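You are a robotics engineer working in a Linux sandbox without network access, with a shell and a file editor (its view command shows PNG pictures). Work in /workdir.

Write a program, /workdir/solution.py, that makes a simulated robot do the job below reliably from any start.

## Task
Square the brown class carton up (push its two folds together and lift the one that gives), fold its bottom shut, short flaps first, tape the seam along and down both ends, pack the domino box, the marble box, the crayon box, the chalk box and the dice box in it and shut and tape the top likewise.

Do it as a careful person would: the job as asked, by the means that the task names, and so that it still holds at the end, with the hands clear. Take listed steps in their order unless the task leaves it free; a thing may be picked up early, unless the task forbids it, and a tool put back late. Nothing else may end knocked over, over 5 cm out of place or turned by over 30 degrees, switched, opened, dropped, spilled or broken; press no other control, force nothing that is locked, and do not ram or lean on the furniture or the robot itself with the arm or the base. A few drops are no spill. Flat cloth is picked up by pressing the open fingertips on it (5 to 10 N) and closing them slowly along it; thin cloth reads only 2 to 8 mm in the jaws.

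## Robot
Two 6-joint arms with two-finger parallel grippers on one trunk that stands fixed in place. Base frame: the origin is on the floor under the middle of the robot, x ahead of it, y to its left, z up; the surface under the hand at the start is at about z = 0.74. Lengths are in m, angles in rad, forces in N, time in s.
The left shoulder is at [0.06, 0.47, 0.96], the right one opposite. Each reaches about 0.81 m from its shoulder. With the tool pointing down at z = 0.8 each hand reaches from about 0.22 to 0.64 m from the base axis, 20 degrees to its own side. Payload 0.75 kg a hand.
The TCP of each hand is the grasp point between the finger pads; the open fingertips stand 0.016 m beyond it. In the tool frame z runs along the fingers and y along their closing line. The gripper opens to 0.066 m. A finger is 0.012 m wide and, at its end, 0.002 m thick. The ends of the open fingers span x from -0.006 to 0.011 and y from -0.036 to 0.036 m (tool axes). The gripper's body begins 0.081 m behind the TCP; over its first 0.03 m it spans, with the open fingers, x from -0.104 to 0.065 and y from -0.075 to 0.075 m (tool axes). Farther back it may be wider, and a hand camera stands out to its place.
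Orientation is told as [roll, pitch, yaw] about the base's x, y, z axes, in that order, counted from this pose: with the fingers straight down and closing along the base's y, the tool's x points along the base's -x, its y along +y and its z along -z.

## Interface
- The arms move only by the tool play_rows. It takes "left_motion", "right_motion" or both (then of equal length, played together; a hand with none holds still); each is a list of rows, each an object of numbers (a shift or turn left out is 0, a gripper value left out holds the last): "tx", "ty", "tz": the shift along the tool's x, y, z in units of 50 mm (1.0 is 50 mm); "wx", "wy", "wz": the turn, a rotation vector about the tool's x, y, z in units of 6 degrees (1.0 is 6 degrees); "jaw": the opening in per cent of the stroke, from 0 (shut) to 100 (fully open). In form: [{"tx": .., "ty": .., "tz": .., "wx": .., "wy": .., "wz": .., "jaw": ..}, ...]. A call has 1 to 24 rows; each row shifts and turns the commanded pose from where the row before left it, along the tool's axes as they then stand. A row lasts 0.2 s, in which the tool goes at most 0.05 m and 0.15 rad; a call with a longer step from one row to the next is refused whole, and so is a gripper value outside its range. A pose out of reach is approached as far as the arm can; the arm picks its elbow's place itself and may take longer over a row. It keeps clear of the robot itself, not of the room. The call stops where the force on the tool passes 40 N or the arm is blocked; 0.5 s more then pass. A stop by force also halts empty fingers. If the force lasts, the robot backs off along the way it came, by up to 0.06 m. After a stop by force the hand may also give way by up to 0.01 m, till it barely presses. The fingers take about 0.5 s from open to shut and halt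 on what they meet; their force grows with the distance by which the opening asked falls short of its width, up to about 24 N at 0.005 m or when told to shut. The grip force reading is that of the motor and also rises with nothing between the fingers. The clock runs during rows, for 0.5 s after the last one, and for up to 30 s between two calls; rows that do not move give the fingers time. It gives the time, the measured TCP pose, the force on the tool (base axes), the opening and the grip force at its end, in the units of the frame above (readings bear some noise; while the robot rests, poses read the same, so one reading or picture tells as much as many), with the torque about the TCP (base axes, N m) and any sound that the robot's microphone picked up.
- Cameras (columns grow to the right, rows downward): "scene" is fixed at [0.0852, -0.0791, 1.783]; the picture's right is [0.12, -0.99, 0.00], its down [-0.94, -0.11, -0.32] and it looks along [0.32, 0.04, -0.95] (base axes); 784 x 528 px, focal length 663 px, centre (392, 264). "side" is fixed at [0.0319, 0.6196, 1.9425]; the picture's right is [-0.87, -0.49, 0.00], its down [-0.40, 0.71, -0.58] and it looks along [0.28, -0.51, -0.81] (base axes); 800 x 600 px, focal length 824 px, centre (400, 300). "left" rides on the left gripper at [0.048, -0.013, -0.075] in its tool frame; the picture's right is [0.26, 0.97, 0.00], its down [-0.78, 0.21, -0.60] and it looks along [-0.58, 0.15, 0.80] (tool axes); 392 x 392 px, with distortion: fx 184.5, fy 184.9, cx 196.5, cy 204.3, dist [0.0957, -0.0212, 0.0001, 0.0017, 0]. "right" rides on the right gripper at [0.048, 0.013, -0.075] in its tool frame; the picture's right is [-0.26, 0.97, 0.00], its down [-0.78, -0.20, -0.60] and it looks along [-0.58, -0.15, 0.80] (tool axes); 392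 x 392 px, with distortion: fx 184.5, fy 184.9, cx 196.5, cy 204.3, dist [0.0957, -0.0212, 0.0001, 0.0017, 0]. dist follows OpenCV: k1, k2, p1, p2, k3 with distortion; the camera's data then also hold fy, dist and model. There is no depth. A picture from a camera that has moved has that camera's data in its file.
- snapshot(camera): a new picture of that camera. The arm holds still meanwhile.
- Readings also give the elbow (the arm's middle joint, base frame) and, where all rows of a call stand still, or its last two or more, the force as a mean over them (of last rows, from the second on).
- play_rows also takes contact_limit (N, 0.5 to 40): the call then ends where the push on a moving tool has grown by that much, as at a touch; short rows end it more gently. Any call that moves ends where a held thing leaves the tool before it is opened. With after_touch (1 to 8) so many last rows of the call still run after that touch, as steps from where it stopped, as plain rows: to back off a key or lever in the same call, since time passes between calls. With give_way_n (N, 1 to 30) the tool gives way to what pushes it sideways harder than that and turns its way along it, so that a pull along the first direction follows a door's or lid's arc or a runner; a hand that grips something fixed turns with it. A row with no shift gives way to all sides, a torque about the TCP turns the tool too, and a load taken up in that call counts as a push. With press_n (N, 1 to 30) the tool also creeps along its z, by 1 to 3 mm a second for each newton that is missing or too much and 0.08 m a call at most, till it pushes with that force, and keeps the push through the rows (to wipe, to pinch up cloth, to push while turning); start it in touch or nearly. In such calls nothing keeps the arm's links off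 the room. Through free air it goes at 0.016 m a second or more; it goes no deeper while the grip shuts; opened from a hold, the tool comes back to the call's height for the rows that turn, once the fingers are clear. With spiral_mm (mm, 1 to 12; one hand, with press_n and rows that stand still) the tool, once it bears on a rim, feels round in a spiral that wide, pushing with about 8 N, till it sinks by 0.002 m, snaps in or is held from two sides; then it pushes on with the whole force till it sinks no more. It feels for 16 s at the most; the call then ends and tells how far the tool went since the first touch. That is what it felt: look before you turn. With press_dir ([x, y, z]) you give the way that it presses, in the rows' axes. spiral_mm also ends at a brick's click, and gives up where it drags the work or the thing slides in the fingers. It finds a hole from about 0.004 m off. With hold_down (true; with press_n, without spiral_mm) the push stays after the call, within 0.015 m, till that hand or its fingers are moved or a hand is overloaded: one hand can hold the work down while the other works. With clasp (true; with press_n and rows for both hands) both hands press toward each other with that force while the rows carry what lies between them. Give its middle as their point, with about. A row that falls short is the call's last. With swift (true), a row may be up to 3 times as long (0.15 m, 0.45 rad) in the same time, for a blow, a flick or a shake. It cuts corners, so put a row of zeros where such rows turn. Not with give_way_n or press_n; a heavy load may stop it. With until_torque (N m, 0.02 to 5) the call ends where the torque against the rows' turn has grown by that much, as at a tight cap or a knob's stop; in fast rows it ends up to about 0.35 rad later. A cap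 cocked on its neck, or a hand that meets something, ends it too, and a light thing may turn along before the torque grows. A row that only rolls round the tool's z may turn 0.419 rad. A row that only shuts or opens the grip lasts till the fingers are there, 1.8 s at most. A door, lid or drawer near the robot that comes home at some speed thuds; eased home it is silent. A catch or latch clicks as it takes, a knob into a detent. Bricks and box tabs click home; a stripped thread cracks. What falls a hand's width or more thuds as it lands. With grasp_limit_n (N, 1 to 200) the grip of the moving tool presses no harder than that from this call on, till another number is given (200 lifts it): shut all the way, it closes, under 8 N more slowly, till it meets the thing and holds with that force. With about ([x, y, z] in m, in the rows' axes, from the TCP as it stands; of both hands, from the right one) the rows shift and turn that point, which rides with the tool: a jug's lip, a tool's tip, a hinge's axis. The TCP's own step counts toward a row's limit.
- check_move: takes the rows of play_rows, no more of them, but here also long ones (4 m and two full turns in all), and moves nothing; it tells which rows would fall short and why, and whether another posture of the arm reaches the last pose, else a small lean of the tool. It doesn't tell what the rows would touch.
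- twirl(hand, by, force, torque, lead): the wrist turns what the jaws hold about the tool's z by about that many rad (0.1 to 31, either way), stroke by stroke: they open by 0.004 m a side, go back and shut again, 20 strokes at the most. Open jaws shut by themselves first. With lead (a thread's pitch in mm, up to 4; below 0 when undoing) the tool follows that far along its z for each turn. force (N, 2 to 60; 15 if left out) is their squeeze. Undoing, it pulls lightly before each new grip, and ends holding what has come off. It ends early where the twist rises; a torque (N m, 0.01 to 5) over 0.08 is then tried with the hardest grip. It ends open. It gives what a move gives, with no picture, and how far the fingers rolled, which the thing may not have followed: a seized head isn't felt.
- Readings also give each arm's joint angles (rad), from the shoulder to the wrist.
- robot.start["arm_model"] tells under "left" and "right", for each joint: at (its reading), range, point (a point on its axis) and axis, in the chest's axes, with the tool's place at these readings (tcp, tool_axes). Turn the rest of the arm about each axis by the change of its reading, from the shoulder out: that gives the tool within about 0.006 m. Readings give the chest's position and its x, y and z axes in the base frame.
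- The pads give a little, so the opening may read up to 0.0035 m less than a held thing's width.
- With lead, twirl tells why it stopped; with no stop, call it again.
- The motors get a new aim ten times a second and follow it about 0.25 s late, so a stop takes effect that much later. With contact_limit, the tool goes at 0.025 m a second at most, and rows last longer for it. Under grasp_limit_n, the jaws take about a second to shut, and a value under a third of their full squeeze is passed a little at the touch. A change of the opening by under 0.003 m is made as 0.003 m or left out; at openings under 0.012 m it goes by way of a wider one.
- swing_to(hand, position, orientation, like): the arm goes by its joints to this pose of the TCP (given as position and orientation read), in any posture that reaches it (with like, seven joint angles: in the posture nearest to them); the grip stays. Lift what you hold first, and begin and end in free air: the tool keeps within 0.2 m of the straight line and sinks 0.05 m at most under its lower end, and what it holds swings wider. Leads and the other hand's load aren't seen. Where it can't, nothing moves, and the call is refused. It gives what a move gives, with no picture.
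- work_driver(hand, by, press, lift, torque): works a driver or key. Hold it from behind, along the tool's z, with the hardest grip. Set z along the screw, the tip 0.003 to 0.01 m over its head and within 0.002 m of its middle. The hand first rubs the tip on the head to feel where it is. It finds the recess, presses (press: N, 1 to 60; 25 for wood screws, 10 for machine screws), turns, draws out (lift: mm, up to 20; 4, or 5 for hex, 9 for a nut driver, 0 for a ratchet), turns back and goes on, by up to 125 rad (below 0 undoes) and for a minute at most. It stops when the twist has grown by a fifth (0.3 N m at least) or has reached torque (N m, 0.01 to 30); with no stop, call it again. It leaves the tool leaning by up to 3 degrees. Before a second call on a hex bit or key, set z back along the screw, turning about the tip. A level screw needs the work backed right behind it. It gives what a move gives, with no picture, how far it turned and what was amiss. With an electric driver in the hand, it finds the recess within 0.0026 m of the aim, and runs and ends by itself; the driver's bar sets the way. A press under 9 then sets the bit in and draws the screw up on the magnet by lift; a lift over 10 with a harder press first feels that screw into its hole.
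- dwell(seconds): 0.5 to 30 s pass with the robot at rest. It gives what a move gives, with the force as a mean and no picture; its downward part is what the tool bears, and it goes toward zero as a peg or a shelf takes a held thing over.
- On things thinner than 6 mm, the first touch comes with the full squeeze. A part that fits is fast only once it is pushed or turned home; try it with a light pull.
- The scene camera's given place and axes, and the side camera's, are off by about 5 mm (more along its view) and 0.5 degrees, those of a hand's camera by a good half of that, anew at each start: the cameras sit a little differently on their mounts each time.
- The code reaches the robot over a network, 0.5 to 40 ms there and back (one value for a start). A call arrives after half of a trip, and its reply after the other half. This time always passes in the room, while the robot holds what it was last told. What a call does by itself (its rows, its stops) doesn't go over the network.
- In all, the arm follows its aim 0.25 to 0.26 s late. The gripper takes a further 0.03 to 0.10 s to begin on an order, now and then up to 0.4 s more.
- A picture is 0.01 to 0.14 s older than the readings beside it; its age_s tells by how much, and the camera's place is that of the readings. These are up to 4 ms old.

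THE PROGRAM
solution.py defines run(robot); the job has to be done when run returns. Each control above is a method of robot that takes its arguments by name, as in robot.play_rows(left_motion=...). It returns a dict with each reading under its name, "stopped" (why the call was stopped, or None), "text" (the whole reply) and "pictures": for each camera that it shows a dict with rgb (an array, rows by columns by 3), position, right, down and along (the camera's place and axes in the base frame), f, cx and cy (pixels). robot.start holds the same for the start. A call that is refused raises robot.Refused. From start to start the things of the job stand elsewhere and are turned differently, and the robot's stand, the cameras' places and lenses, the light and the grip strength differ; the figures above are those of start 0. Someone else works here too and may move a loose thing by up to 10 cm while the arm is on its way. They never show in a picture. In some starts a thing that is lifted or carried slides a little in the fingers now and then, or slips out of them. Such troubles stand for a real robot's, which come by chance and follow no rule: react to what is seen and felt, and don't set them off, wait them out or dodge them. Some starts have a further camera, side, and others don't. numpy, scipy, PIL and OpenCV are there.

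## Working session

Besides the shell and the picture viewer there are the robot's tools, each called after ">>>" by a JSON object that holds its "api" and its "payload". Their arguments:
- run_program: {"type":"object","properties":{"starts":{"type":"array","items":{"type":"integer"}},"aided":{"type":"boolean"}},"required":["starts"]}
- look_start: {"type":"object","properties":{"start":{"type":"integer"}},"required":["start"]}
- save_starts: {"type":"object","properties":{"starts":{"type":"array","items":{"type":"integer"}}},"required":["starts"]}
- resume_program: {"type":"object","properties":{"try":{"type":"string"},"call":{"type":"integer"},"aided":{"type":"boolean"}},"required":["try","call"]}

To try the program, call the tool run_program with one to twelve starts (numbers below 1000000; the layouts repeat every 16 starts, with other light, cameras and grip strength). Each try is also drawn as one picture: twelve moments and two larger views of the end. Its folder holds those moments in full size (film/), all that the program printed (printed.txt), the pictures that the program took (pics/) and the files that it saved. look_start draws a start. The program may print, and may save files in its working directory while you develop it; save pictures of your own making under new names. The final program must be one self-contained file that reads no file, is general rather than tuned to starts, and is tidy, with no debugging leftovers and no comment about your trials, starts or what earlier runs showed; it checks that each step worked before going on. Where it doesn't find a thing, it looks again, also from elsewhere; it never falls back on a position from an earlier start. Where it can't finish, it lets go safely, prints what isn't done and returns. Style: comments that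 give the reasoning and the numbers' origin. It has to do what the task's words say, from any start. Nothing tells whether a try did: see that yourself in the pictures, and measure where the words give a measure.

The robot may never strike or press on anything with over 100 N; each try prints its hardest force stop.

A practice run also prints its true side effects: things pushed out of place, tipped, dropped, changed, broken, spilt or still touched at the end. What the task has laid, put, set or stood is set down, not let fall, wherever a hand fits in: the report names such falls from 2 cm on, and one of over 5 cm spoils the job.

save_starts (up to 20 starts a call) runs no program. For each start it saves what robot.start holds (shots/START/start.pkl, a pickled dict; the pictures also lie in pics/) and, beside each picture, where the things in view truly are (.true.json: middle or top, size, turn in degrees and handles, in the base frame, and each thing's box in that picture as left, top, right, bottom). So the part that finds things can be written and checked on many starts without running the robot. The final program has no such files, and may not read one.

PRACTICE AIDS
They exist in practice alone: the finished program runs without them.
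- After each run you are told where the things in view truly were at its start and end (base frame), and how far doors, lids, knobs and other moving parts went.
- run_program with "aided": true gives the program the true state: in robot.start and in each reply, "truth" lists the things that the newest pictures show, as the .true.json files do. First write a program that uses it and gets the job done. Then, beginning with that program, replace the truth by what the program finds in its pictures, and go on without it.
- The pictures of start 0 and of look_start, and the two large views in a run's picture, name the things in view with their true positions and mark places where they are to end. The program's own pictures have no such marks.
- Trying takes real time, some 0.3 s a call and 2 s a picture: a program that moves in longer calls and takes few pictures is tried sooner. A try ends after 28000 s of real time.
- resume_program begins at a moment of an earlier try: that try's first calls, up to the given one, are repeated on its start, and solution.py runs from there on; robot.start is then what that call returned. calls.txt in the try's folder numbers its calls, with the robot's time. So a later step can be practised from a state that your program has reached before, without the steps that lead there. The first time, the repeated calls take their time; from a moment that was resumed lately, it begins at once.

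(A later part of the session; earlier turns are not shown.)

View /workdir/runs/002_start2/film.png

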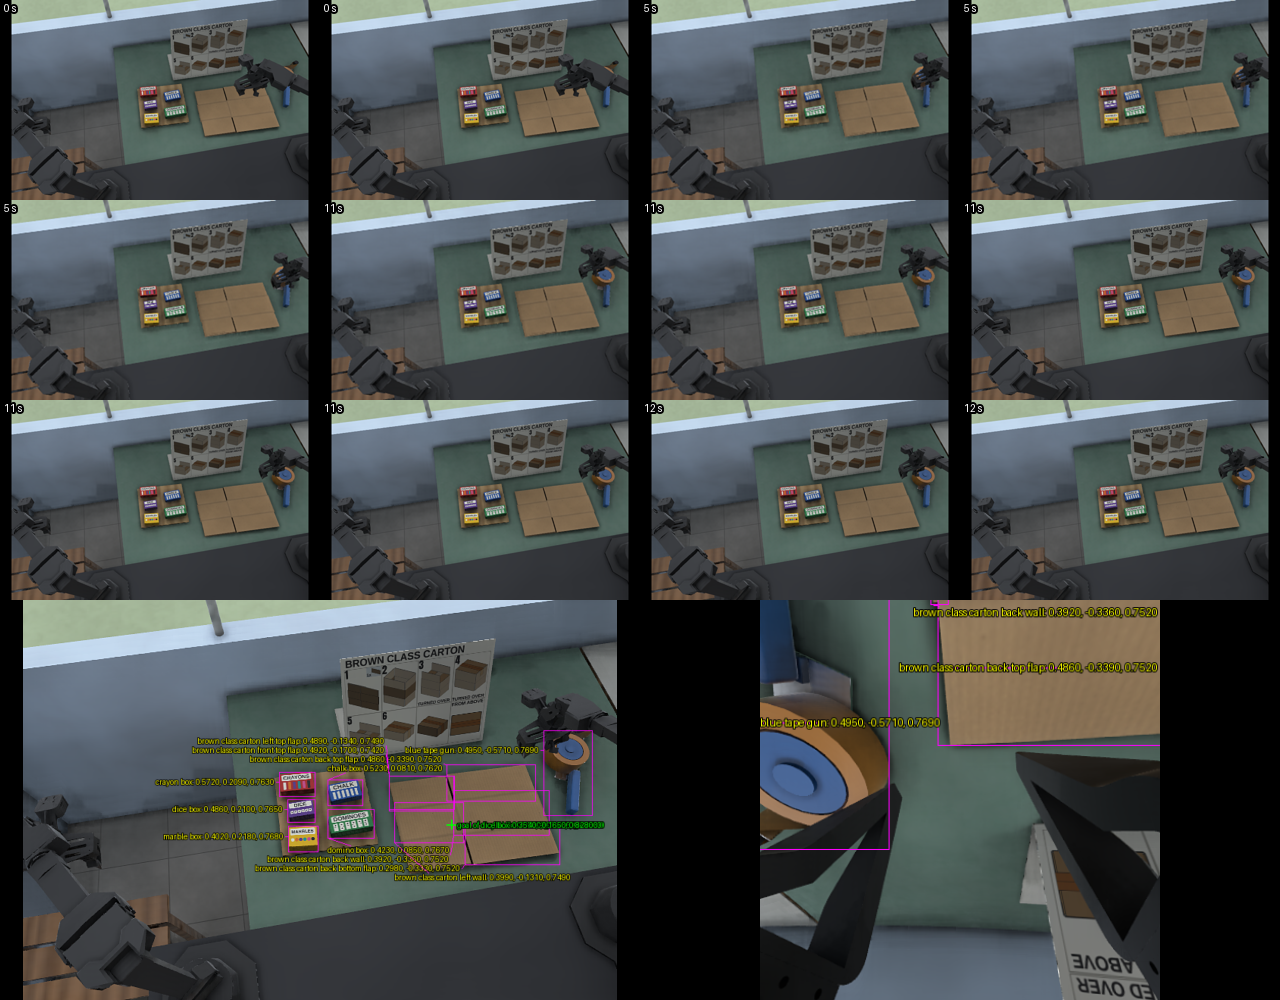

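```bash
mkdir -p /workdir/dev; cd /workdir; cat > dev/kin.py <<'EOF'
import numpy as np
from scipy.spatial.transform import Rotation as Rot
R0=np.diag([-1.,1,-1])
X,Y,Z=np.eye(3)
SH={'left':np.array([0.06,0.47,0.96]),'right':np.array([0.06,-0.47,0.96])}
SG={'left':-1.,'right':1.}
LO=np.array([-3.054,-1.815,0.035,-3.054,-1.8326,-3.054]); HI=np.array([3.054,1.2217,3.1067,3.054,2.199,3.054])
UP=np.hypot(0.06,0.3); OFF=np.arctan2(0.06,0.3); FORE=0.3; HAND=0.2
def unit(v):
    v=np.asarray(v,float); return v/np.linalg.norm(v)
def rot(axis,a): return Rot.from_rotvec(unit(axis)*a).as_matrix()
def Rx(a): c,s=np.cos(a),np.sin(a); return np.array([[1,0,0],[0,c,-s],[0,s,c]])
def Ry(a): c,s=np.cos(a),np.sin(a); return np.array([[c,0,s],[0,1,0],[-s,0,c]])
def Rz(a): c,s=np.cos(a),np.sin(a); return np.array([[c,-s,0],[s,c,0],[0,0,1]])
T0=np.array([[0,0,1.],[0,1,0],[-1,0,0]])
def fk(h,q,full=False):
    s=SG[h]; A=Rz(s*q[0])@Ry(q[1]); e=SH[h]+A@np.array([0.06,0,0.3])
    B=A@Ry(q[2]-np.pi/2); w=e+B[:,0]*FORE
    C=B@Rx(s*q[3]); D=C@Ry(q[4]); R=D@Rx(s*q[5])@T0
    p=w+R[:,2]*HAND
    if full: return p,R,e,w,[(SH[h],s*Z),(SH[h],A[:,1]),(e,A[:,1]),(w,s*B[:,0]),(w,C[:,1]),(w,s*R[:,2])]
    return p,R
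def jac(h,q):
    p,R,e,w,ax=fk(h,q,True)
    return np.array([np.r_[np.cross(a,p-o),a] for o,a in ax]).T
def wrap(a): return (a+np.pi)%(2*np.pi)-np.pi
def ik_all(h,p,R):
    s=SG[h]; d=p-R[:,2]*HAND-SH[h]; r=np.hypot(d[0],d[1]); L=np.linalg.norm(d)
    if L>UP+FORE-1e-4 or L<0.05: return []
    yaw=np.arctan2(d[1],d[0]); a=np.arccos((UP**2+L*L-FORE**2)/(2*UP*L)); g=np.arccos((UP**2+FORE**2-L*L)/(2*UP*FORE))
    q1=np.arctan2(r,d[2])-a-OFF; q2=np.pi-g+OFF
    B=Rz(yaw)@Ry(q1+q2-np.pi/2); M=B.T@R@T0.T
    out=[]
    for k in (1,-1):
        b=k*np.arccos(np.clip(M[0,0],-1,1))
        if abs(b)<1e-6: f=0; t=np.arctan2(M[2,1],M[1,1])
        else: f=np.arctan2(k*M[1,0],-k*M[2,0]); t=np.arctan2(k*M[0,1],k*M[0,2])
        out.append(np.array([s*yaw,q1,q2,s*f,b,s*t]))
    return out
def margin(q): return min((q-LO).min(),(HI-q).min())
def ik(h,p,R,near=None):
    S=[q for q in ik_all(h,p,R) if margin(q)>0]
    if not S: return None
    if near is None: return min(S,key=lambda q:abs(q[3]))
    return min(S,key=lambda q:np.abs(q-near).sum())
def frame(z,y=None,x=None):
    z=unit(z)
    if y is not None:
        y=unit(y-z*(z@y)); return np.c_[np.cross(y,z),y,z]
    x=unit(x-z*(z@x)); return np.c_[x,np.cross(z,x),z]
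EOF
cat > dev/bot.py <<'EOF'
import numpy as np, json, pickle, cv2, os
from kin import *
np.set_printoptions(precision=3,suppress=True,linewidth=170)
H=('left','right')
class Bot:
    def __init__(s,robot):
        s.robot=robot; s.r=robot.start; s.n=0; s.cmd={}; s.truth=robot.start.get('truth'); s.log=[]
        for h in H: s.cmd[h]=s.pose(h)
    def pose(s,h): return np.array(s.r[h+'_position']), Rot.from_euler('xyz',s.r[h+'_orientation']).as_matrix()@R0
    def p(s,h): return np.array(s.r[h+'_position'])
    def q(s,h): return np.array(s.r[h+'_joint angles'])[[0,1,3,4,5,6]]
    def F(s,h): return np.array(s.r.get(h+'_mean force',s.r[h+'_contact_force']))
    def call(s,name,**k):
        r=getattr(s.robot,name)(**k); s.n+=1
        if 'truth' in r: s.truth=r['truth']
        if 'time_s' in r: s.r=r
        for kk,v in r.items():
            if any(w in kk for w in ('sound','heard','short','note')): print('   !!',kk,v)
        if r.get('stopped'): print('   STOP',r['stopped'])
        s.save()
        return r
    def save(s):
        os.makedirs('state',exist_ok=True)
        pickle.dump(dict(cmd=s.cmd,n=s.n,r={k:v for k,v in s.r.items() if k!='pictures'},extra=getattr(s,'extra',None)),open(f'state/{s.n}.pkl','wb'))
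    def load(s,t,n):
        d=pickle.load(open(f'/workdir/runs/{t}/state/{n}.pkl','rb')); s.cmd=d['cmd']; s.n=n; s.extra=d['extra']
        if 'time_s' not in s.r: s.r=d['r']
    def snap(s,*cams):
        out=[s.call('snapshot',camera=c)['pictures'][c] for c in cams]
        return out[0] if len(out)==1 else out
    def thing(s,name):
        for t in s.truth or []:
            if t['name'].replace('brown class ','').replace('carton ','')==name: return t
    def angles(s):
        return ' '.join('%s=%g'%(''.join(w[0] for w in t['name'].split()[3:]),t['now']) for t in sorted(s.truth or [],key=lambda t:t['name']) if 'now' in t)
    def play(s,paths,jaw=None,**k):
        "paths: {hand:[(p,R),...]} one pose a row"
        n=max(len(v) for v in paths.values()); r=None
        for i0 in range(0,n,24):
            a={}; old=dict(s.cmd)
            for h,P in paths.items():
                P=P+[P[-1]]*(n-len(P)); rows=[]; p,R=s.cmd[h]
                for p1,R1 in P[i0:i0+24]:
                    t=R.T@(p1-p)/0.05; w=Rot.from_matrix(R.T@R1).as_rotvec()/np.radians(6)
                    rows.append(dict(zip(('tx','ty','tz','wx','wy','wz'),map(float,np.r_[t,w])))); p,R=p1,R1
                if jaw and h in jaw: rows[0]['jaw']=jaw[h]
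                a[h+'_motion']=rows; s.cmd[h]=(p,R)
            r=s.call('play_rows',**a,**k)
            if r['stopped']:
                for h in paths: s.cmd[h]=s.pose(h)
                s.save()
                break
        return r
    def line(s,a,b,step=0.035,ang=0.12,n=None):
        w=Rot.from_matrix(a[1].T@b[1]).as_rotvec()
        n=n or int(max(1,np.ceil(np.linalg.norm(b[0]-a[0])/step),np.ceil(np.linalg.norm(w)/ang)))
        return [(a[0]+(b[0]-a[0])*i/n,a[1]@Rot.from_rotvec(w*i/n).as_matrix()) for i in range(1,n+1)]
    def go(s,h,p=None,R=None,jaw=None,step=0.035,ang=0.12,**k):
        a=s.cmd[h]; b=(a[0] if p is None else np.array(p,float),a[1] if R is None else R)
        return s.play({h:s.line(a,b,step,ang)},None if jaw is None else {h:jaw},**k)
    def by(s,h,d,**k): return s.go(h,s.cmd[h][0]+np.array(d),**k)
    def jgo(s,h,p,R,jaw=None,near=None,step=0.035,**k):
        q0=ik(h,*s.cmd[h],s.q(h)); q1=ik(h,np.array(p,float),R,q0 if near is None else near)
        assert q1 is not None,('no ik',p)
        for n in range(1,200):
            P=[s.cmd[h]]+[fk(h,q0+(q1-q0)*i/n) for i in range(1,n+1)]
            if np.abs(q1-q0).max()/n<0.2 and all(np.linalg.norm(a[0]-b[0])<step and Rot.from_matrix(a[1].T@b[1]).magnitude()<0.13 for a,b in zip(P,P[1:])): break
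        return s.play({h:P[1:]},None if jaw is None else {h:jaw},**k)
    def jaw(s,h,v,**k): return s.play({h:[s.cmd[h]]},{h:v},**k)
    def show(s,h,tag=''):
        p,R=s.pose(h); c=s.cmd[h]
        print(f'#{s.n} t={s.r["time_s"]} {tag} {h[0]} p',p,'err',((p-c[0])*1000).round(1),np.degrees(Rot.from_matrix(R@c[1].T).as_rotvec()).round(1),'F',s.F(h),'T',s.r[h+'_torque'],'w',s.r[h+'_grip_width'],s.r[h+'_finger_force'])
EOF
cat > dev/mont.py <<'EOF'
import sys,glob,cv2,numpy as np,os
# usage: mont.py run cols scale [filter...]  ; crop by env CROP=x0,y0,x1,y1
run=sorted(glob.glob('/workdir/runs/'+sys.argv[1]+'*'))[-1]; cols=int(sys.argv[2]); sc=float(sys.argv[3]); flt=sys.argv[4:]
fs=[f for f in sorted(glob.glob(run+'/pics/*.png'),key=lambda f:int(os.path.basename(f).split('_')[0])) if not os.path.basename(f).startswith('000') and (not flt or any(x in os.path.basename(f) for x in flt))]
if os.environ.get('SL'): fs=eval('fs['+os.environ['SL']+']')
ims=[]
for f in fs:
    im=cv2.imread(f)
    if os.environ.get('CROP') and im.shape[0]>400:
        x0,y0,x1,y1=map(int,os.environ['CROP'].split(',')); im=im[y0:y1,x0:x1]
    im=cv2.resize(im,None,fx=sc,fy=sc,interpolation=cv2.INTER_CUBIC if sc>1 else cv2.INTER_AREA)
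    g=float(os.environ.get('GAM',0.8)); im=(255*(im/255.)**g).astype(np.uint8)
    cv2.putText(im,os.path.basename(f)[:-4],(3,14),0,0.5,(0,255,255),1); ims.append(im)
h=max(i.shape[0] for i in ims); w=max(i.shape[1] for i in ims)
out=np.zeros((h*((len(ims)+cols-1)//cols),w*cols,3),np.uint8)
for k,i in enumerate(ims): out[k//cols*h:k//cols*h+i.shape[0],k%cols*w:k%cols*w+i.shape[1]]=i
cv2.imwrite('/workdir/v/m.png',out); print(run,len(ims),out.shape)
EOF
cd dev; python3 -c "
from kin import *
import pickle
d=pickle.load(open('../shots/0/start.pkl','rb'))
for h in ('left','right'):
    q=np.array(d['arm_model'][h]['at'])[[0,1,3,4,5,6]]
    p,R=fk(h,q); print(p,d[h+'_position'],R.T.round(4),d['arm_model'][h]['tool_axes']); print(q,ik_all(h,p,R))
"
cd ..; cat > solution.py <<'EOF'
import sys; sys.path.insert(0,'/workdir/dev')
from bot import *
def run(robot):
    b=Bot(robot); h='right'
    b.go(h,[0.42,-0.5,0.95],R0); b.snap('right')
    g=b.thing('blue tape gun'); print(g)
    c=np.array(g['centre']); a=np.radians(g['yaw']); u=np.array([np.cos(a),np.sin(a),0]); v=np.cross(Z,u)
    along=np.array([-0.58,-0.15,0.8]); cam=np.array([0.048,0.013,-0.075])
    def view(tgt,d,dist):
        for yaw in [0]:
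            # camera looks along d, fingers go up from there
            d=unit(d); hz=unit(np.array([d[0],d[1],0])+1e-3*u)
            Rc=frame(d,y=np.cross(Z,hz)); Rt=frame(along,y=np.array([-0.26,0.97,0]))
            R=Rc@Rt.T; p=tgt-d*dist-R@cam
            print(p,ik(h,p,R))
            b.jgo(h,p,R); b.snap('right')
    view(c+u*0.0,-Z+0.3*u,0.25)
    view(c+u*0.1,-Z+0.3*u,0.2)
    b.by(h,[0,0,0.02])
    for dv,du in [(0,0.15),(0.05,0.17),(-0.05,0.13)]:
        b.jgo(h,c+u*du+v*dv+Z*0.065,Rz(a)@R0); b.snap('right')
    b.jgo(h,c+u*0.13+Z*0.065,Rz(a+1.5)@R0); b.snap('right')
    b.jgo(h,c+u*0.13+Z*0.065,Rz(a-1.5)@R0); b.snap('right')
    b.jgo(h,c-u*0.1+Z*0.065,Rz(a)@R0); b.snap('right')
    b.snap('side')
EOF
```

```text
[0.35898288 0.21360394 1.01545308] [0.3589, 0.2138, 1.0157] [[-0.9999  0.0026  0.0104]
 [ 0.0027  1.      0.0096]
 [-0.0104  0.0096 -0.9999]] [[-1.0, 0.0019, 0.0096], [0.002, 1.0, 0.0096], [-0.0096, 0.0097, -0.9999]]
[ 7.09130e-01  1.30900e-01  1.55404e+00 -5.20000e-04  1.47079e+00
  7.06510e-01] [array([ 7.09130e-01,  1.30900e-01,  1.55404e+00, -5.20000e-04,
        1.47079e+00,  7.06510e-01]), array([ 0.70913   ,  0.1309    ,  1.55404   ,  3.14107265, -1.47079   ,
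       -2.43508265])]
[ 0.32864731 -0.12853282  1.02929748] [0.3285, -0.1289, 1.0297] [[-0.9999 -0.0046  0.0109]
 [-0.0048  0.9999 -0.0145]
 [-0.0108 -0.0146 -0.9998]] [[-0.9999, -0.004, 0.01], [-0.0041, 0.9999, -0.0145], [-0.0099, -0.0146, -0.9998]]
[ 9.04430e-01  2.71050e-01  1.31214e+00 -5.20000e-04  1.57656e+00
  8.99720e-01] [array([ 9.04430e-01,  2.71050e-01,  1.31214e+00, -5.20000e-04,
        1.57656e+00,  8.99720e-01]), array([ 0.90443   ,  0.27105   ,  1.31214   ,  3.14107265, -1.57656   ,
       -2.24187265])]
```

>>> {"api": "run_program", "payload": {"starts": [2], "aided": true}}

```text
start 2: the program crashed; ended at 7 s after 9 calls; force stops 0; side effects: none; picture: runs/003_start2/film.png
truly, at the start (base frame, m): domino box middle [0.423, 0.085, 0.767], turned -89.0 degrees; brown class carton inside top [0.354, -0.165, 0.828], turned -92.0 degrees; marble box middle [0.402, 0.218, 0.768], turned -96.0 degrees; crayon box middle [0.572, 0.209, 0.763], turned -94.0 degrees; chalk box middle [0.523, 0.081, 0.762], turned -87.0 degrees; dice box middle [0.486, 0.21, 0.765], turned -90.0 degrees; brown class carton left wall middle [0.399, -0.131, 0.749], turned to 2.0 degrees (shut 90.0, open 0.0); brown class carton front bottom flap middle [0.304, -0.163, 0.742], turned to 0.0 degrees (shut 90.0, open 0.0); brown class carton left bottom flap middle [0.309, -0.128, 0.749], turned to 0.0 degrees (shut 90.0, open 0.0); brown class carton back wall middle [0.392, -0.336, 0.752], turned to 178.0 degrees (shut 90.0, open 0.0); brown class carton back bottom flap middle [0.298, -0.333, 0.752], turned to 0.0 degrees (shut 90.0, open 0.0); brown class carton left top flap middle [0.489, -0.134, 0.749], turned to 0.0 degrees (shut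 90.0, open 0.0); brown class carton front top flap middle [0.492, -0.17, 0.742], turned to 0.0 degrees (shut 90.0, open 0.0); brown class carton right wall middle [0.391, -0.371, 0.745], turned to 2.0 degrees (shut 90.0, open 0.0); brown class carton back top flap middle [0.486, -0.339, 0.752], turned to 0.0 degrees (shut 90.0, open 0.0); brown class carton right bottom flap middle [0.301, -0.368, 0.745], turned to -0.0 degrees (shut 90.0, open 0.0)
truly, at the end (base frame, m): domino box middle [0.423, 0.085, 0.767], turned -89.0 degrees; brown class carton inside top [0.354, -0.165, 0.828], turned -92.0 degrees; marble box middle [0.402, 0.218, 0.768], turned -96.0 degrees; crayon box middle [0.572, 0.209, 0.763], turned -94.0 degrees; chalk box middle [0.523, 0.081, 0.762], turned -87.0 degrees; dice box middle [0.486, 0.21, 0.765], turned -90.0 degrees; blue tape gun middle [0.495, -0.571, 0.769], turned -26.0 degrees; brown class carton right top flap middle [0.481, -0.374, 0.745], turned to -0.0 degrees (shut 90.0, open 0.0); brown class carton back top flap middle [0.486, -0.339, 0.752], turned to 0.0 degrees (shut 90.0, open 0.0); brown class carton right wall middle [0.391, -0.371, 0.745], turned to 2.0 degrees (shut 90.0, open 0.0); brown class carton back wall middle [0.392, -0.336, 0.752], turned to 178.0 degrees (shut 90.0, open 0.0); brown class carton right bottom flap middle [0.301, -0.368, 0.745], turned to -0.0 degrees (shut 90.0, open 0.0)
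truly, parts that move: brown class carton left wall turns from 90 (shut) to 0 (open) degrees: 2 at the start, 2 to 2 on the way, 2 at the end; brown class carton front bottom flap turns from 90 (shut) to 0 (open) degrees: 0 at the start, 0 to 0 on the way, 0 at the end; brown class carton left bottom flap turns from 90 (shut) to 0 (open) degrees: 0 at the start, 0 to 0 on the way, 0 at the end; brown class carton back wall turns from 90 (shut) to 0 (open) degrees: 178 at the start, 178 to 178 on the way, 178 at the end; brown class carton back bottom flap turns from 90 (shut) to 0 (open) degrees: 0 at the start, 0 to 0 on the way, 0 at the end; brown class carton left top flap turns from 90 (shut) to 0 (open) degrees: 0 at the start, 0 to 0 on the way, 0 at the end; brown class carton front top flap turns from 90 (shut) to 0 (open) degrees: 0 at the start, 0 to 0 on the way, 0 at the end; brown class carton right wall turns from 90 (shut) to 0 (open) degrees: 2 at the start, 2 to 2 on the way, 2 at the end
{'name': 'blue tape gun', 'centre': [0.495, -0.571, 0.769], 'size': [0.307, 0.125, 0.058], 'yaw': -26.0, 'tilt': 0, 'foot_top_z': [0.74, 0.798], 'handles': [[0.404, -0.545, 0.769]]}
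[ 0.449 -0.549  0.921] [-0.236  0.434  1.47   0.07   1.582 -0.053]
[ 0.552 -0.599  0.873] [-0.279  0.939  0.725  0.058  1.824 -0.08 ]
Traceback (most recent call last):
  File "solution.py", line 21, in run
    b.jgo(h,c+u*du+v*dv+Z*0.065,Rz(a)@R0); b.snap('right')
    ~~~~~^^^^^^^^^^^^^^^^^^^^^^^^^^^^^^^^
  File "/workdir/dev/bot.py", line 64, in jgo
    assert q1 is not None,('no ik',p)
           ^^^^^^^^^^^^^^
AssertionError: ('no ik', array([ 0.67 , -0.601,  0.834]))
```

```bash
cd /workdir; python3 dev/mont.py 003 2 2 right | tail -1
```

```text
/workdir/runs/003_start2 4 (1568, 1568, 3)
```

View /workdir/v/m.png

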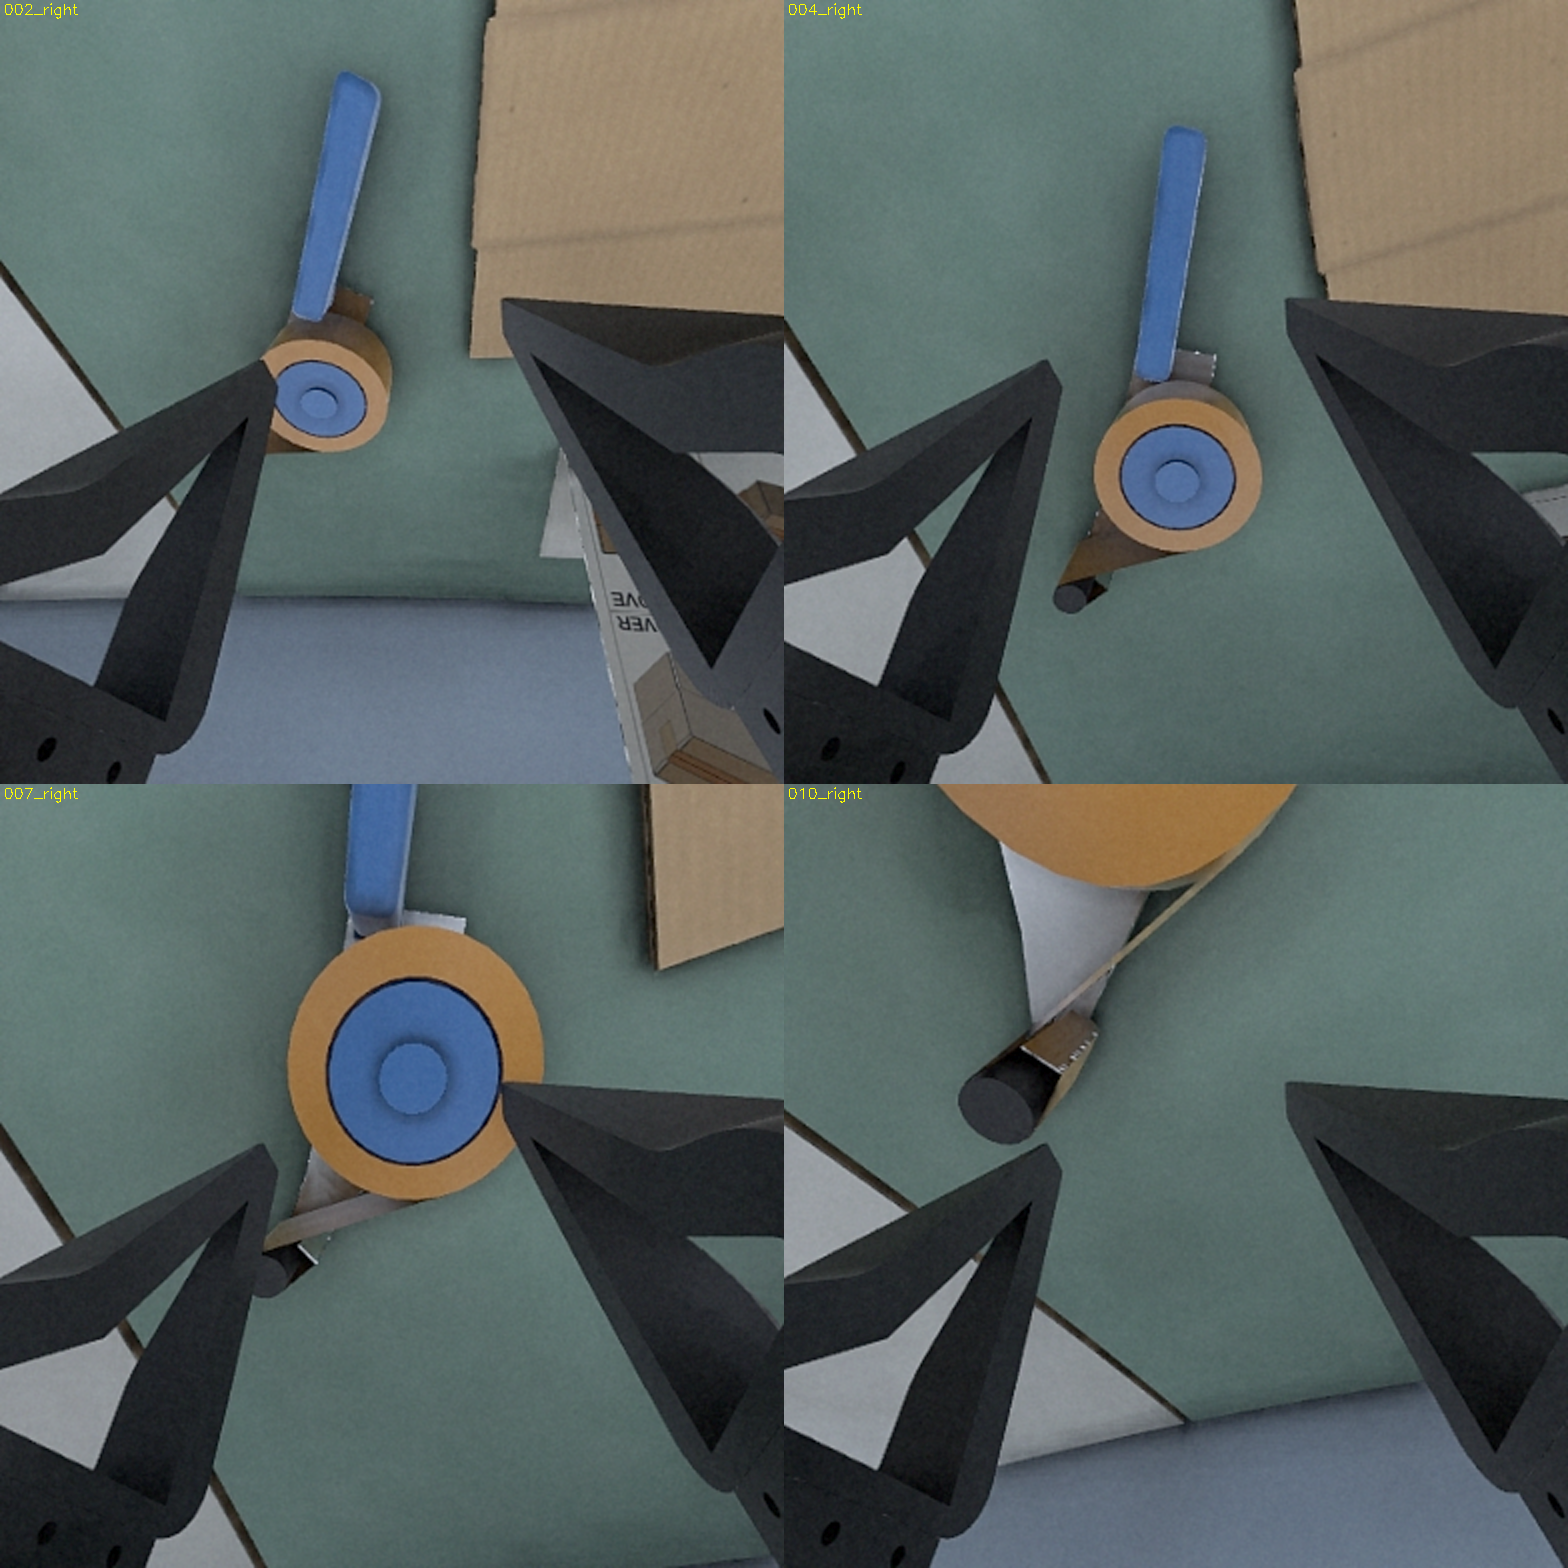

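```bash
cd /workdir; cat > dev/cam.py <<'EOF'
import numpy as np, cv2, json
class Cam:
    def __init__(s,d):
        s.p=np.array(d['position'],float); A=np.array([d['right'],d['down'],d['along']],float); u,_,v=np.linalg.svd(A); s.R=u@v
        s.K=np.array([[d['f'],0,d['cx']],[0,d.get('fy',d['f']),d['cy']],[0,0,1.]]); s.D=np.array(d.get('dist',[0]*5),float); s.rgb=d.get('rgb')
    def px(s,P):
        P=np.asarray(P,float); c=(P.reshape(-1,3)-s.p)@s.R.T
        return cv2.projectPoints(c,np.zeros(3),np.zeros(3),s.K,s.D)[0].reshape(P.shape[:-1]+(2,))
    def ray(s,uv):
        uv=np.asarray(uv,float); n=cv2.undistortPoints(uv.reshape(-1,1,2),s.K,s.D).reshape(-1,2)
        return (np.c_[n,np.ones(len(n))]@s.R).reshape(uv.shape[:-1]+(3,))
    def at(s,uv,z):
        d=s.ray(uv); return s.p+d*((z-s.p[2])/d[...,2])[...,None]
def load(f):
    d=json.load(open(f[:-4]+'.json')); d['rgb']=cv2.imread(f)[:,:,::-1]; return Cam(d)
EOF
cd dev; python3 -c "
from cam import *
np.set_printoptions(precision=4,suppress=True)
def go(f,off,pts):
    c=load('/workdir/runs/003_start2/pics/'+f); P={k:c.at((np.array(v[:2])-off)/2,v[2]) for k,v in pts.items()}
    u=P['h1']-P['h0']; u[2]=0; u/=np.linalg.norm(u); v=np.cross([0,0,1],u); print(np.degrees(np.arctan2(u[1],u[0])),P['hub'])
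    for k in P: d=P[k]-P['hub']; print(k,round(d@u,4),round(d@v,4))
go('004_right.png',(784,0),dict(hub=(1176,478,.795),rl=(1094,474,.795),rr=(1262,474,.795),h0=(1184,130,.785),h1=(1156,380,.785),hl=(1152,250,.78),hr=(1195,250,.77),roller=(1069,599,.796),blade=(1104,592,.796),plate=(1216,355,.742)))
go('007_right.png',(0,784),dict(hub=(413,1074,.795),rl=(288,1070,.795),rr=(544,1070,.795),h0=(380,790,.785),h1=(372,915,.785),hl=(347,850,.78),hr=(412,850,.77),roller=(268,1277,.796),blade=(316,1264,.796),blade0=(299,1245,.796),plate=(467,918,.742)))
c=load('/workdir/runs/003_start2/pics/010_right.png')
for p in [(996,1110),(959,1100),(1034,1120),(1062,1072),(1022,1048)]: print(c.at((np.array(p)-784)/2,.796))
"

```

```text
-32.89168383952795 [ 0.5255 -0.584   0.795 ]
hub 0.0 0.0
rl 0.0036 -0.0512
rr -0.0097 0.0529
h0 -0.1848 -0.0198
h1 -0.0587 -0.0198
hl -0.1306 -0.0303
hr -0.1349 -0.0061
roller 0.0968 -0.0607
blade 0.0888 -0.0378
plate -0.0728 0.0196
-31.33097585460552 [ 0.5335 -0.575   0.795 ]
hub 0.0 0.0
rl 0.0038 -0.052
rr -0.0062 0.0539
h0 -0.0916 -0.0222
h1 -0.0559 -0.0222
hl -0.0764 -0.0336
hr -0.0837 -0.009
roller 0.1002 -0.0595
blade 0.0914 -0.0369
blade0 0.0822 -0.0454
plate -0.0742 0.0208
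[ 0.5935 -0.6705  0.796 ]
[ 0.5848 -0.6761  0.796 ]
[ 0.6029 -0.6644  0.796 ]
[ 0.5989 -0.6458  0.796 ]
[ 0.5876 -0.6491  0.796 ]
```

```bash
cd /workdir; cat > solution.py <<'EOF'
import sys; sys.path.insert(0,'/workdir/dev')
from bot import *
def run(robot):
    b=Bot(robot)
    t=b.thing('inside'); yaw=np.radians(t['yaw']); u=np.array([np.cos(yaw),np.sin(yaw),0]); a=np.cross(Z,u)
    c=np.array(t['top'])+0.044*a; c[2]=0.74
    b.extra=dict(c=c,u=u,a=a)
    tl=np.radians(10); tr=np.radians(35)
    RL=frame(-Z*np.cos(tl)+u*np.sin(tl),x=-u); RR=frame(-Z*np.cos(tr)-u*np.sin(tr),x=u)
    pl=c-0.145*u-RL[:,2]*0.016; pr=c+0.315*u-RR[:,2]*0.016
    b.jgo('right',pr+Z*0.1,RR); b.jgo('left',pl+Z*0.1,RL)
    b.go('right',pr+Z*0.03); b.go('left',pl+Z*0.03)
    for i in range(8):
        b.play({h:[(b.cmd[h][0]-Z*0.006,b.cmd[h][1])] for h in H})
        b.show('left'); b.show('right')
    b.snap('left','right','side')
EOF
```

```text
(no output)
```

>>> {"api": "run_program", "payload": {"starts": [0], "aided": true}}

```text
start 0: the program ran to its end; ended at 15 s after 15 calls; force stops 1, the hardest at 40 N; side effects: class gun is still touched; picture: runs/004_start0/film.png
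truly, at the start (base frame, m): brown class carton middle [0.387, -0.092, 0.742], turned -76.0 degrees; domino box middle [0.543, 0.148, 0.767], turned 0.0 degrees; brown class carton inside top [0.344, -0.103, 0.828], turned -76.0 degrees; marble box middle [0.41, 0.13, 0.768], turned -7.0 degrees; crayon box middle [0.422, 0.299, 0.763], turned -5.0 degrees; chalk box middle [0.549, 0.248, 0.762], turned 2.0 degrees; dice box middle [0.419, 0.213, 0.765], turned -1.0 degrees; brown class carton left bottom flap middle [0.292, -0.079, 0.749], turned to 0.0 degrees (shut 90.0, open 0.0); brown class carton front bottom flap middle [0.296, -0.114, 0.742], turned to 0.0 degrees (shut 90.0, open 0.0); brown class carton left wall middle [0.379, -0.058, 0.749], turned to 2.0 degrees (shut 90.0, open 0.0); goods board middle [0.485, 0.211, 0.744], turned -93.0 degrees; brown class carton back bottom flap middle [0.337, -0.279, 0.752], turned to 0.0 degrees (shut 90.0, open 0.0); brown class carton back wall middle [0.428, -0.257, 0.752], turned to 178.0 degrees (shut 90.0, open 0.0); brown class carton left top flap middle [0.466, -0.036, 0.749], turned to 0.0 degrees (shut 90.0, open 0.0); brown class carton front top flap middle [0.479, -0.07, 0.742], turned to 0.0 degrees (shut 90.0, open 0.0); brown class carton back top flap middle [0.519, -0.234, 0.752], turned to 0.0 degrees (shut 90.0, open 0.0)
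truly, at the end (base frame, m): brown class carton middle [0.387, -0.092, 0.742], turned -76.0 degrees; domino box middle [0.543, 0.148, 0.767], turned 0.0 degrees; brown class carton inside top [0.344, -0.103, 0.828], turned -76.0 degrees; marble box middle [0.41, 0.13, 0.768], turned -7.0 degrees; crayon box middle [0.422, 0.299, 0.763], turned -5.0 degrees; chalk box middle [0.549, 0.248, 0.762], turned 2.0 degrees; dice box middle [0.419, 0.213, 0.765], turned -1.0 degrees; brown class carton left wall middle [0.379, -0.058, 0.749], turned to 2.0 degrees (shut 90.0, open 0.0); brown class carton right wall middle [0.436, -0.291, 0.745], turned to 2.0 degrees (shut 90.0, open 0.0); brown class carton left bottom flap middle [0.292, -0.079, 0.749], turned to 0.0 degrees (shut 90.0, open 0.0); brown class carton right top flap middle [0.524, -0.27, 0.745], turned to -0.0 degrees (shut 90.0, open 0.0); brown class carton left top flap middle [0.466, -0.036, 0.749], turned to 0.0 degrees (shut 90.0, open 0.0); blue tape gun middle [0.454, -0.555, 0.772], turned 6.0 degrees; brown class carton back wall middle [0.428, -0.257, 0.752], turned to 178.0 degrees (shut 90.0, open 0.0); brown class carton right bottom flap middle [0.349, -0.313, 0.745], turned to -0.0 degrees (shut 90.0, open 0.0); brown class carton front bottom flap middle [0.296, -0.114, 0.742], turned to 0.0 degrees (shut 90.0, open 0.0)
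truly, parts that move: brown class carton left bottom flap turns from 90 (shut) to 0 (open) degrees: 0 at the start, 0 to 0 on the way, 0 at the end; brown class carton front bottom flap turns from 90 (shut) to 0 (open) degrees: 0 at the start, 0 to 0 on the way, 0 at the end; brown class carton left wall turns from 90 (shut) to 0 (open) degrees: 2 at the start, 2 to 2 on the way, 2 at the end; brown class carton back bottom flap turns from 90 (shut) to 0 (open) degrees: 0 at the start, 0 to 0 on the way, 0 at the end; brown class carton back wall turns from 90 (shut) to 0 (open) degrees: 178 at the start, 178 to 178 on the way, 178 at the end; brown class carton left top flap turns from 90 (shut) to 0 (open) degrees: 0 at the start, 0 to 0 on the way, 0 at the end; brown class carton front top flap turns from 90 (shut) to 0 (open) degrees: 0 at the start, 0 to 0 on the way, 0 at the end; brown class carton back top flap turns from 90 (shut) to 0 (open) degrees: 0 at the start, 0 to 0 on the way, 0 at the end
#5 t=9.5  l p [0.353 0.05  0.785] err [ 2.1 -1.5  5.6] [-0.2 -0.5 -0.1] F [ 0.1 -0.4  1.1] T [0.09, 0.0, 0.0] w 0.0659 0.1
#5 t=9.5  r p [ 0.466 -0.404  0.779] err [0.9 3.4 1.5] [0.6 0.1 0. ] F [ 0.1 -0.3  0.7] T [0.01, 0.03, 0.04] w 0.0659 0.0
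#6 t=10.2  l p [0.353 0.049 0.78 ] err [ 2.4 -1.7  6. ] [-0.3 -0.5 -0.1] F [ 0.  -0.1  0.4] T [0.13, 0.04, -0.03] w 0.0659 0.1
#6 t=10.2  r p [ 0.466 -0.404  0.773] err [0.9 3.4 2.4] [ 0.6 -0.1  0.1] F [-0.4 -1.4  0.9] T [0.03, 0.04, 0.08] w 0.0659 0.1
#7 t=10.9  l p [0.353 0.05  0.772] err [ 1.9 -0.9  4.7] [-0.  -0.3 -0.2] F [0.  0.7 1. ] T [0.09, 0.04, -0.03] w 0.0659 0.1
#7 t=10.9  r p [ 0.466 -0.402  0.769] err [0.4 4.5 3.5] [0.6 0.1 0. ] F [-2.7 -0.3  4.2] T [-0.24, 0.01, -0.07] w 0.0659 0.1
#8 t=11.7  l p [0.353 0.049 0.768] err [ 2.6 -1.7  6.3] [-0.2 -0.5 -0. ] F [-0.3  0.   0.4] T [0.09, 0.01, 0.01] w 0.0659 0.0
#8 t=11.7  r p [ 0.464 -0.398  0.763] err [-0.7  9.2  3.9] [0.8 0.3 0.5] F [-3.1  1.8  8. ] T [-0.63, -0.08, -0.09] w 0.0659 0.0
#9 t=12.4  l p [0.353 0.05  0.761] err [ 2.5 -1.5  5.1] [-0.2 -0.5 -0. ] F [-0.5 -0.5  0.8] T [0.07, 0.06, -0.02] w 0.0659 0.1
#9 t=12.4  r p [ 0.466 -0.398  0.763] err [0.8 9.2 9.5] [ 0.7  0.3 -0.2] F [-7.   1.2 19.3] T [-1.59, -0.21, -0.33] w 0.0659 0.0
#10 t=13.1  l p [0.353 0.049 0.757] err [ 2.4 -1.6  7. ] [-0.2 -0.3 -0.2] F [-0.7  2.7  6.1] T [0.11, 0.2, -0.04] w 0.0659 0.1
#10 t=13.1  r p [ 0.468 -0.398  0.763] err [ 3.1  9.4 15.5] [ 0.7  0.3 -1.1] F [-9.7  1.3 26.5] T [-2.19, -0.34, -0.62] w 0.0659 0.0
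#11 t=13.8  l p [0.353 0.049 0.757] err [ 2.6 -1.9 12.9] [-0.3 -0.5 -0.5] F [-5.1  9.6 17.9] T [0.15, 0.71, -0.27] w 0.0659 0.1
#11 t=13.8  r p [ 0.472 -0.398  0.762] err [ 6.9  9.2 20.7] [ 0.7 -0.1 -1.8] F [-13.    2.2  32.4] T [-2.7, -0.42, -0.83] w 0.0659 0.0
   STOP stopped in row 1 (right hand): the force on the tool passed its limit at 40 N (the readings are from after the stop); the commanded pose is now the measured one
#12 t=14.9  l p [0.353 0.049 0.757] err [0. 0. 0.] [0. 0. 0.] F [-2.1  1.   4.4] T [-0.08, 0.13, -0.06] w 0.0659 0.1
#12 t=14.9  r p [ 0.475 -0.397  0.763] err [0. 0. 0.] [0. 0. 0.] F [-2.4  0.   8. ] T [-0.87, -0.14, -0.23] w 0.0659 0.1
```

```bash
cd /workdir; python3 dev/mont.py 004 3 1 | tail -1; python3 - <<'EOF'
import cv2,numpy as np,glob
r='/workdir/runs/004_start0/'
a=cv2.imread(glob.glob(r+'pics/01*_side.png')[0]); b=cv2.imread(sorted(glob.glob(r+'film/*'))[-1]); print(b.shape)
l=cv2.imread(glob.glob(r+'pics/01*_left.png')[0]); rr=cv2.imread(glob.glob(r+'pics/01*_right.png')[0])
o=np.zeros((1000,1600,3),np.uint8); o[:600,:800]=a; o[:b.shape[0],800:800+b.shape[1]]=b[:,:800]; o[600:992,:392]=l; o[600:992,400:792]=rr
cv2.imwrite('/workdir/v/m.png',(255*(o/255)**.7).astype(np.uint8))
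EOF
```

```text
/workdir/runs/004_start0 3 (600, 2400, 3)
(400, 640, 3)
```

View /workdir/v/m.png

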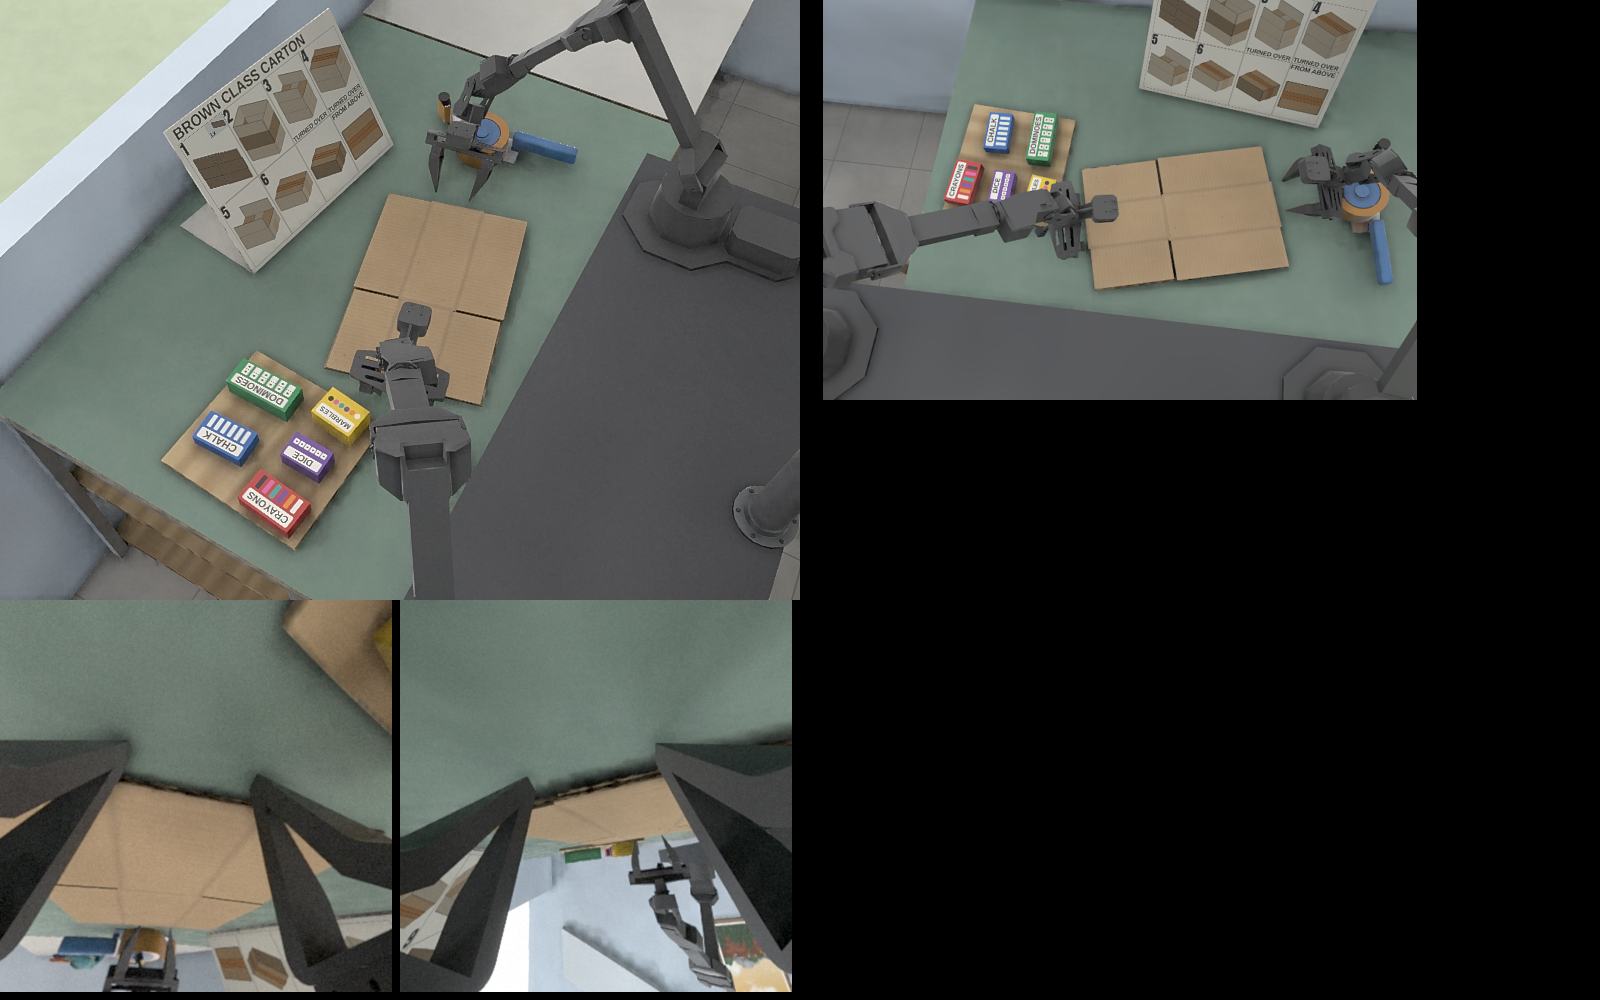

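```bash
cd /workdir; cat > solution.py <<'EOF'
import sys; sys.path.insert(0,'/workdir/dev')
from bot import *
def run(robot):
    b=Bot(robot)
    t=b.thing('inside'); yaw=np.radians(t['yaw']); u=np.array([np.cos(yaw),np.sin(yaw),0]); a=np.cross(Z,u)
    c=np.array(t['top'])+0.044*a; c[2]=0.74
    b.extra=dict(c=c,u=u,a=a)
    tl=np.radians(10); tr=np.radians(15)
    RL=frame(-Z*np.cos(tl)+u*np.sin(tl),x=-u); RR=frame(-Z*np.cos(tr)-u*np.sin(tr),x=u)
    pl=c-0.14*u-RL[:,2]*0.016; pr=c+0.31*u-RR[:,2]*0.016
    b.jgo('right',pr+Z*0.1,RR); b.jgo('left',pl+Z*0.1,RL)
    b.go('right',pr-Z*0.002); b.go('left',pl-Z*0.005)
    b.show('left'); b.show('right')
    for i in range(4):
        b.play({h:[(b.cmd[h][0]-SG[h]*u*0.005,b.cmd[h][1])] for h in H})
        b.show('left'); b.show('right')
    b.snap('side'); print(b.angles())
    for i in range(8):
        b.by('right',-u*0.004+Z*0.004)
        b.show('left'); b.show('right'); b.snap('side'); print(b.angles())
EOF
```

```text
(no output)
```

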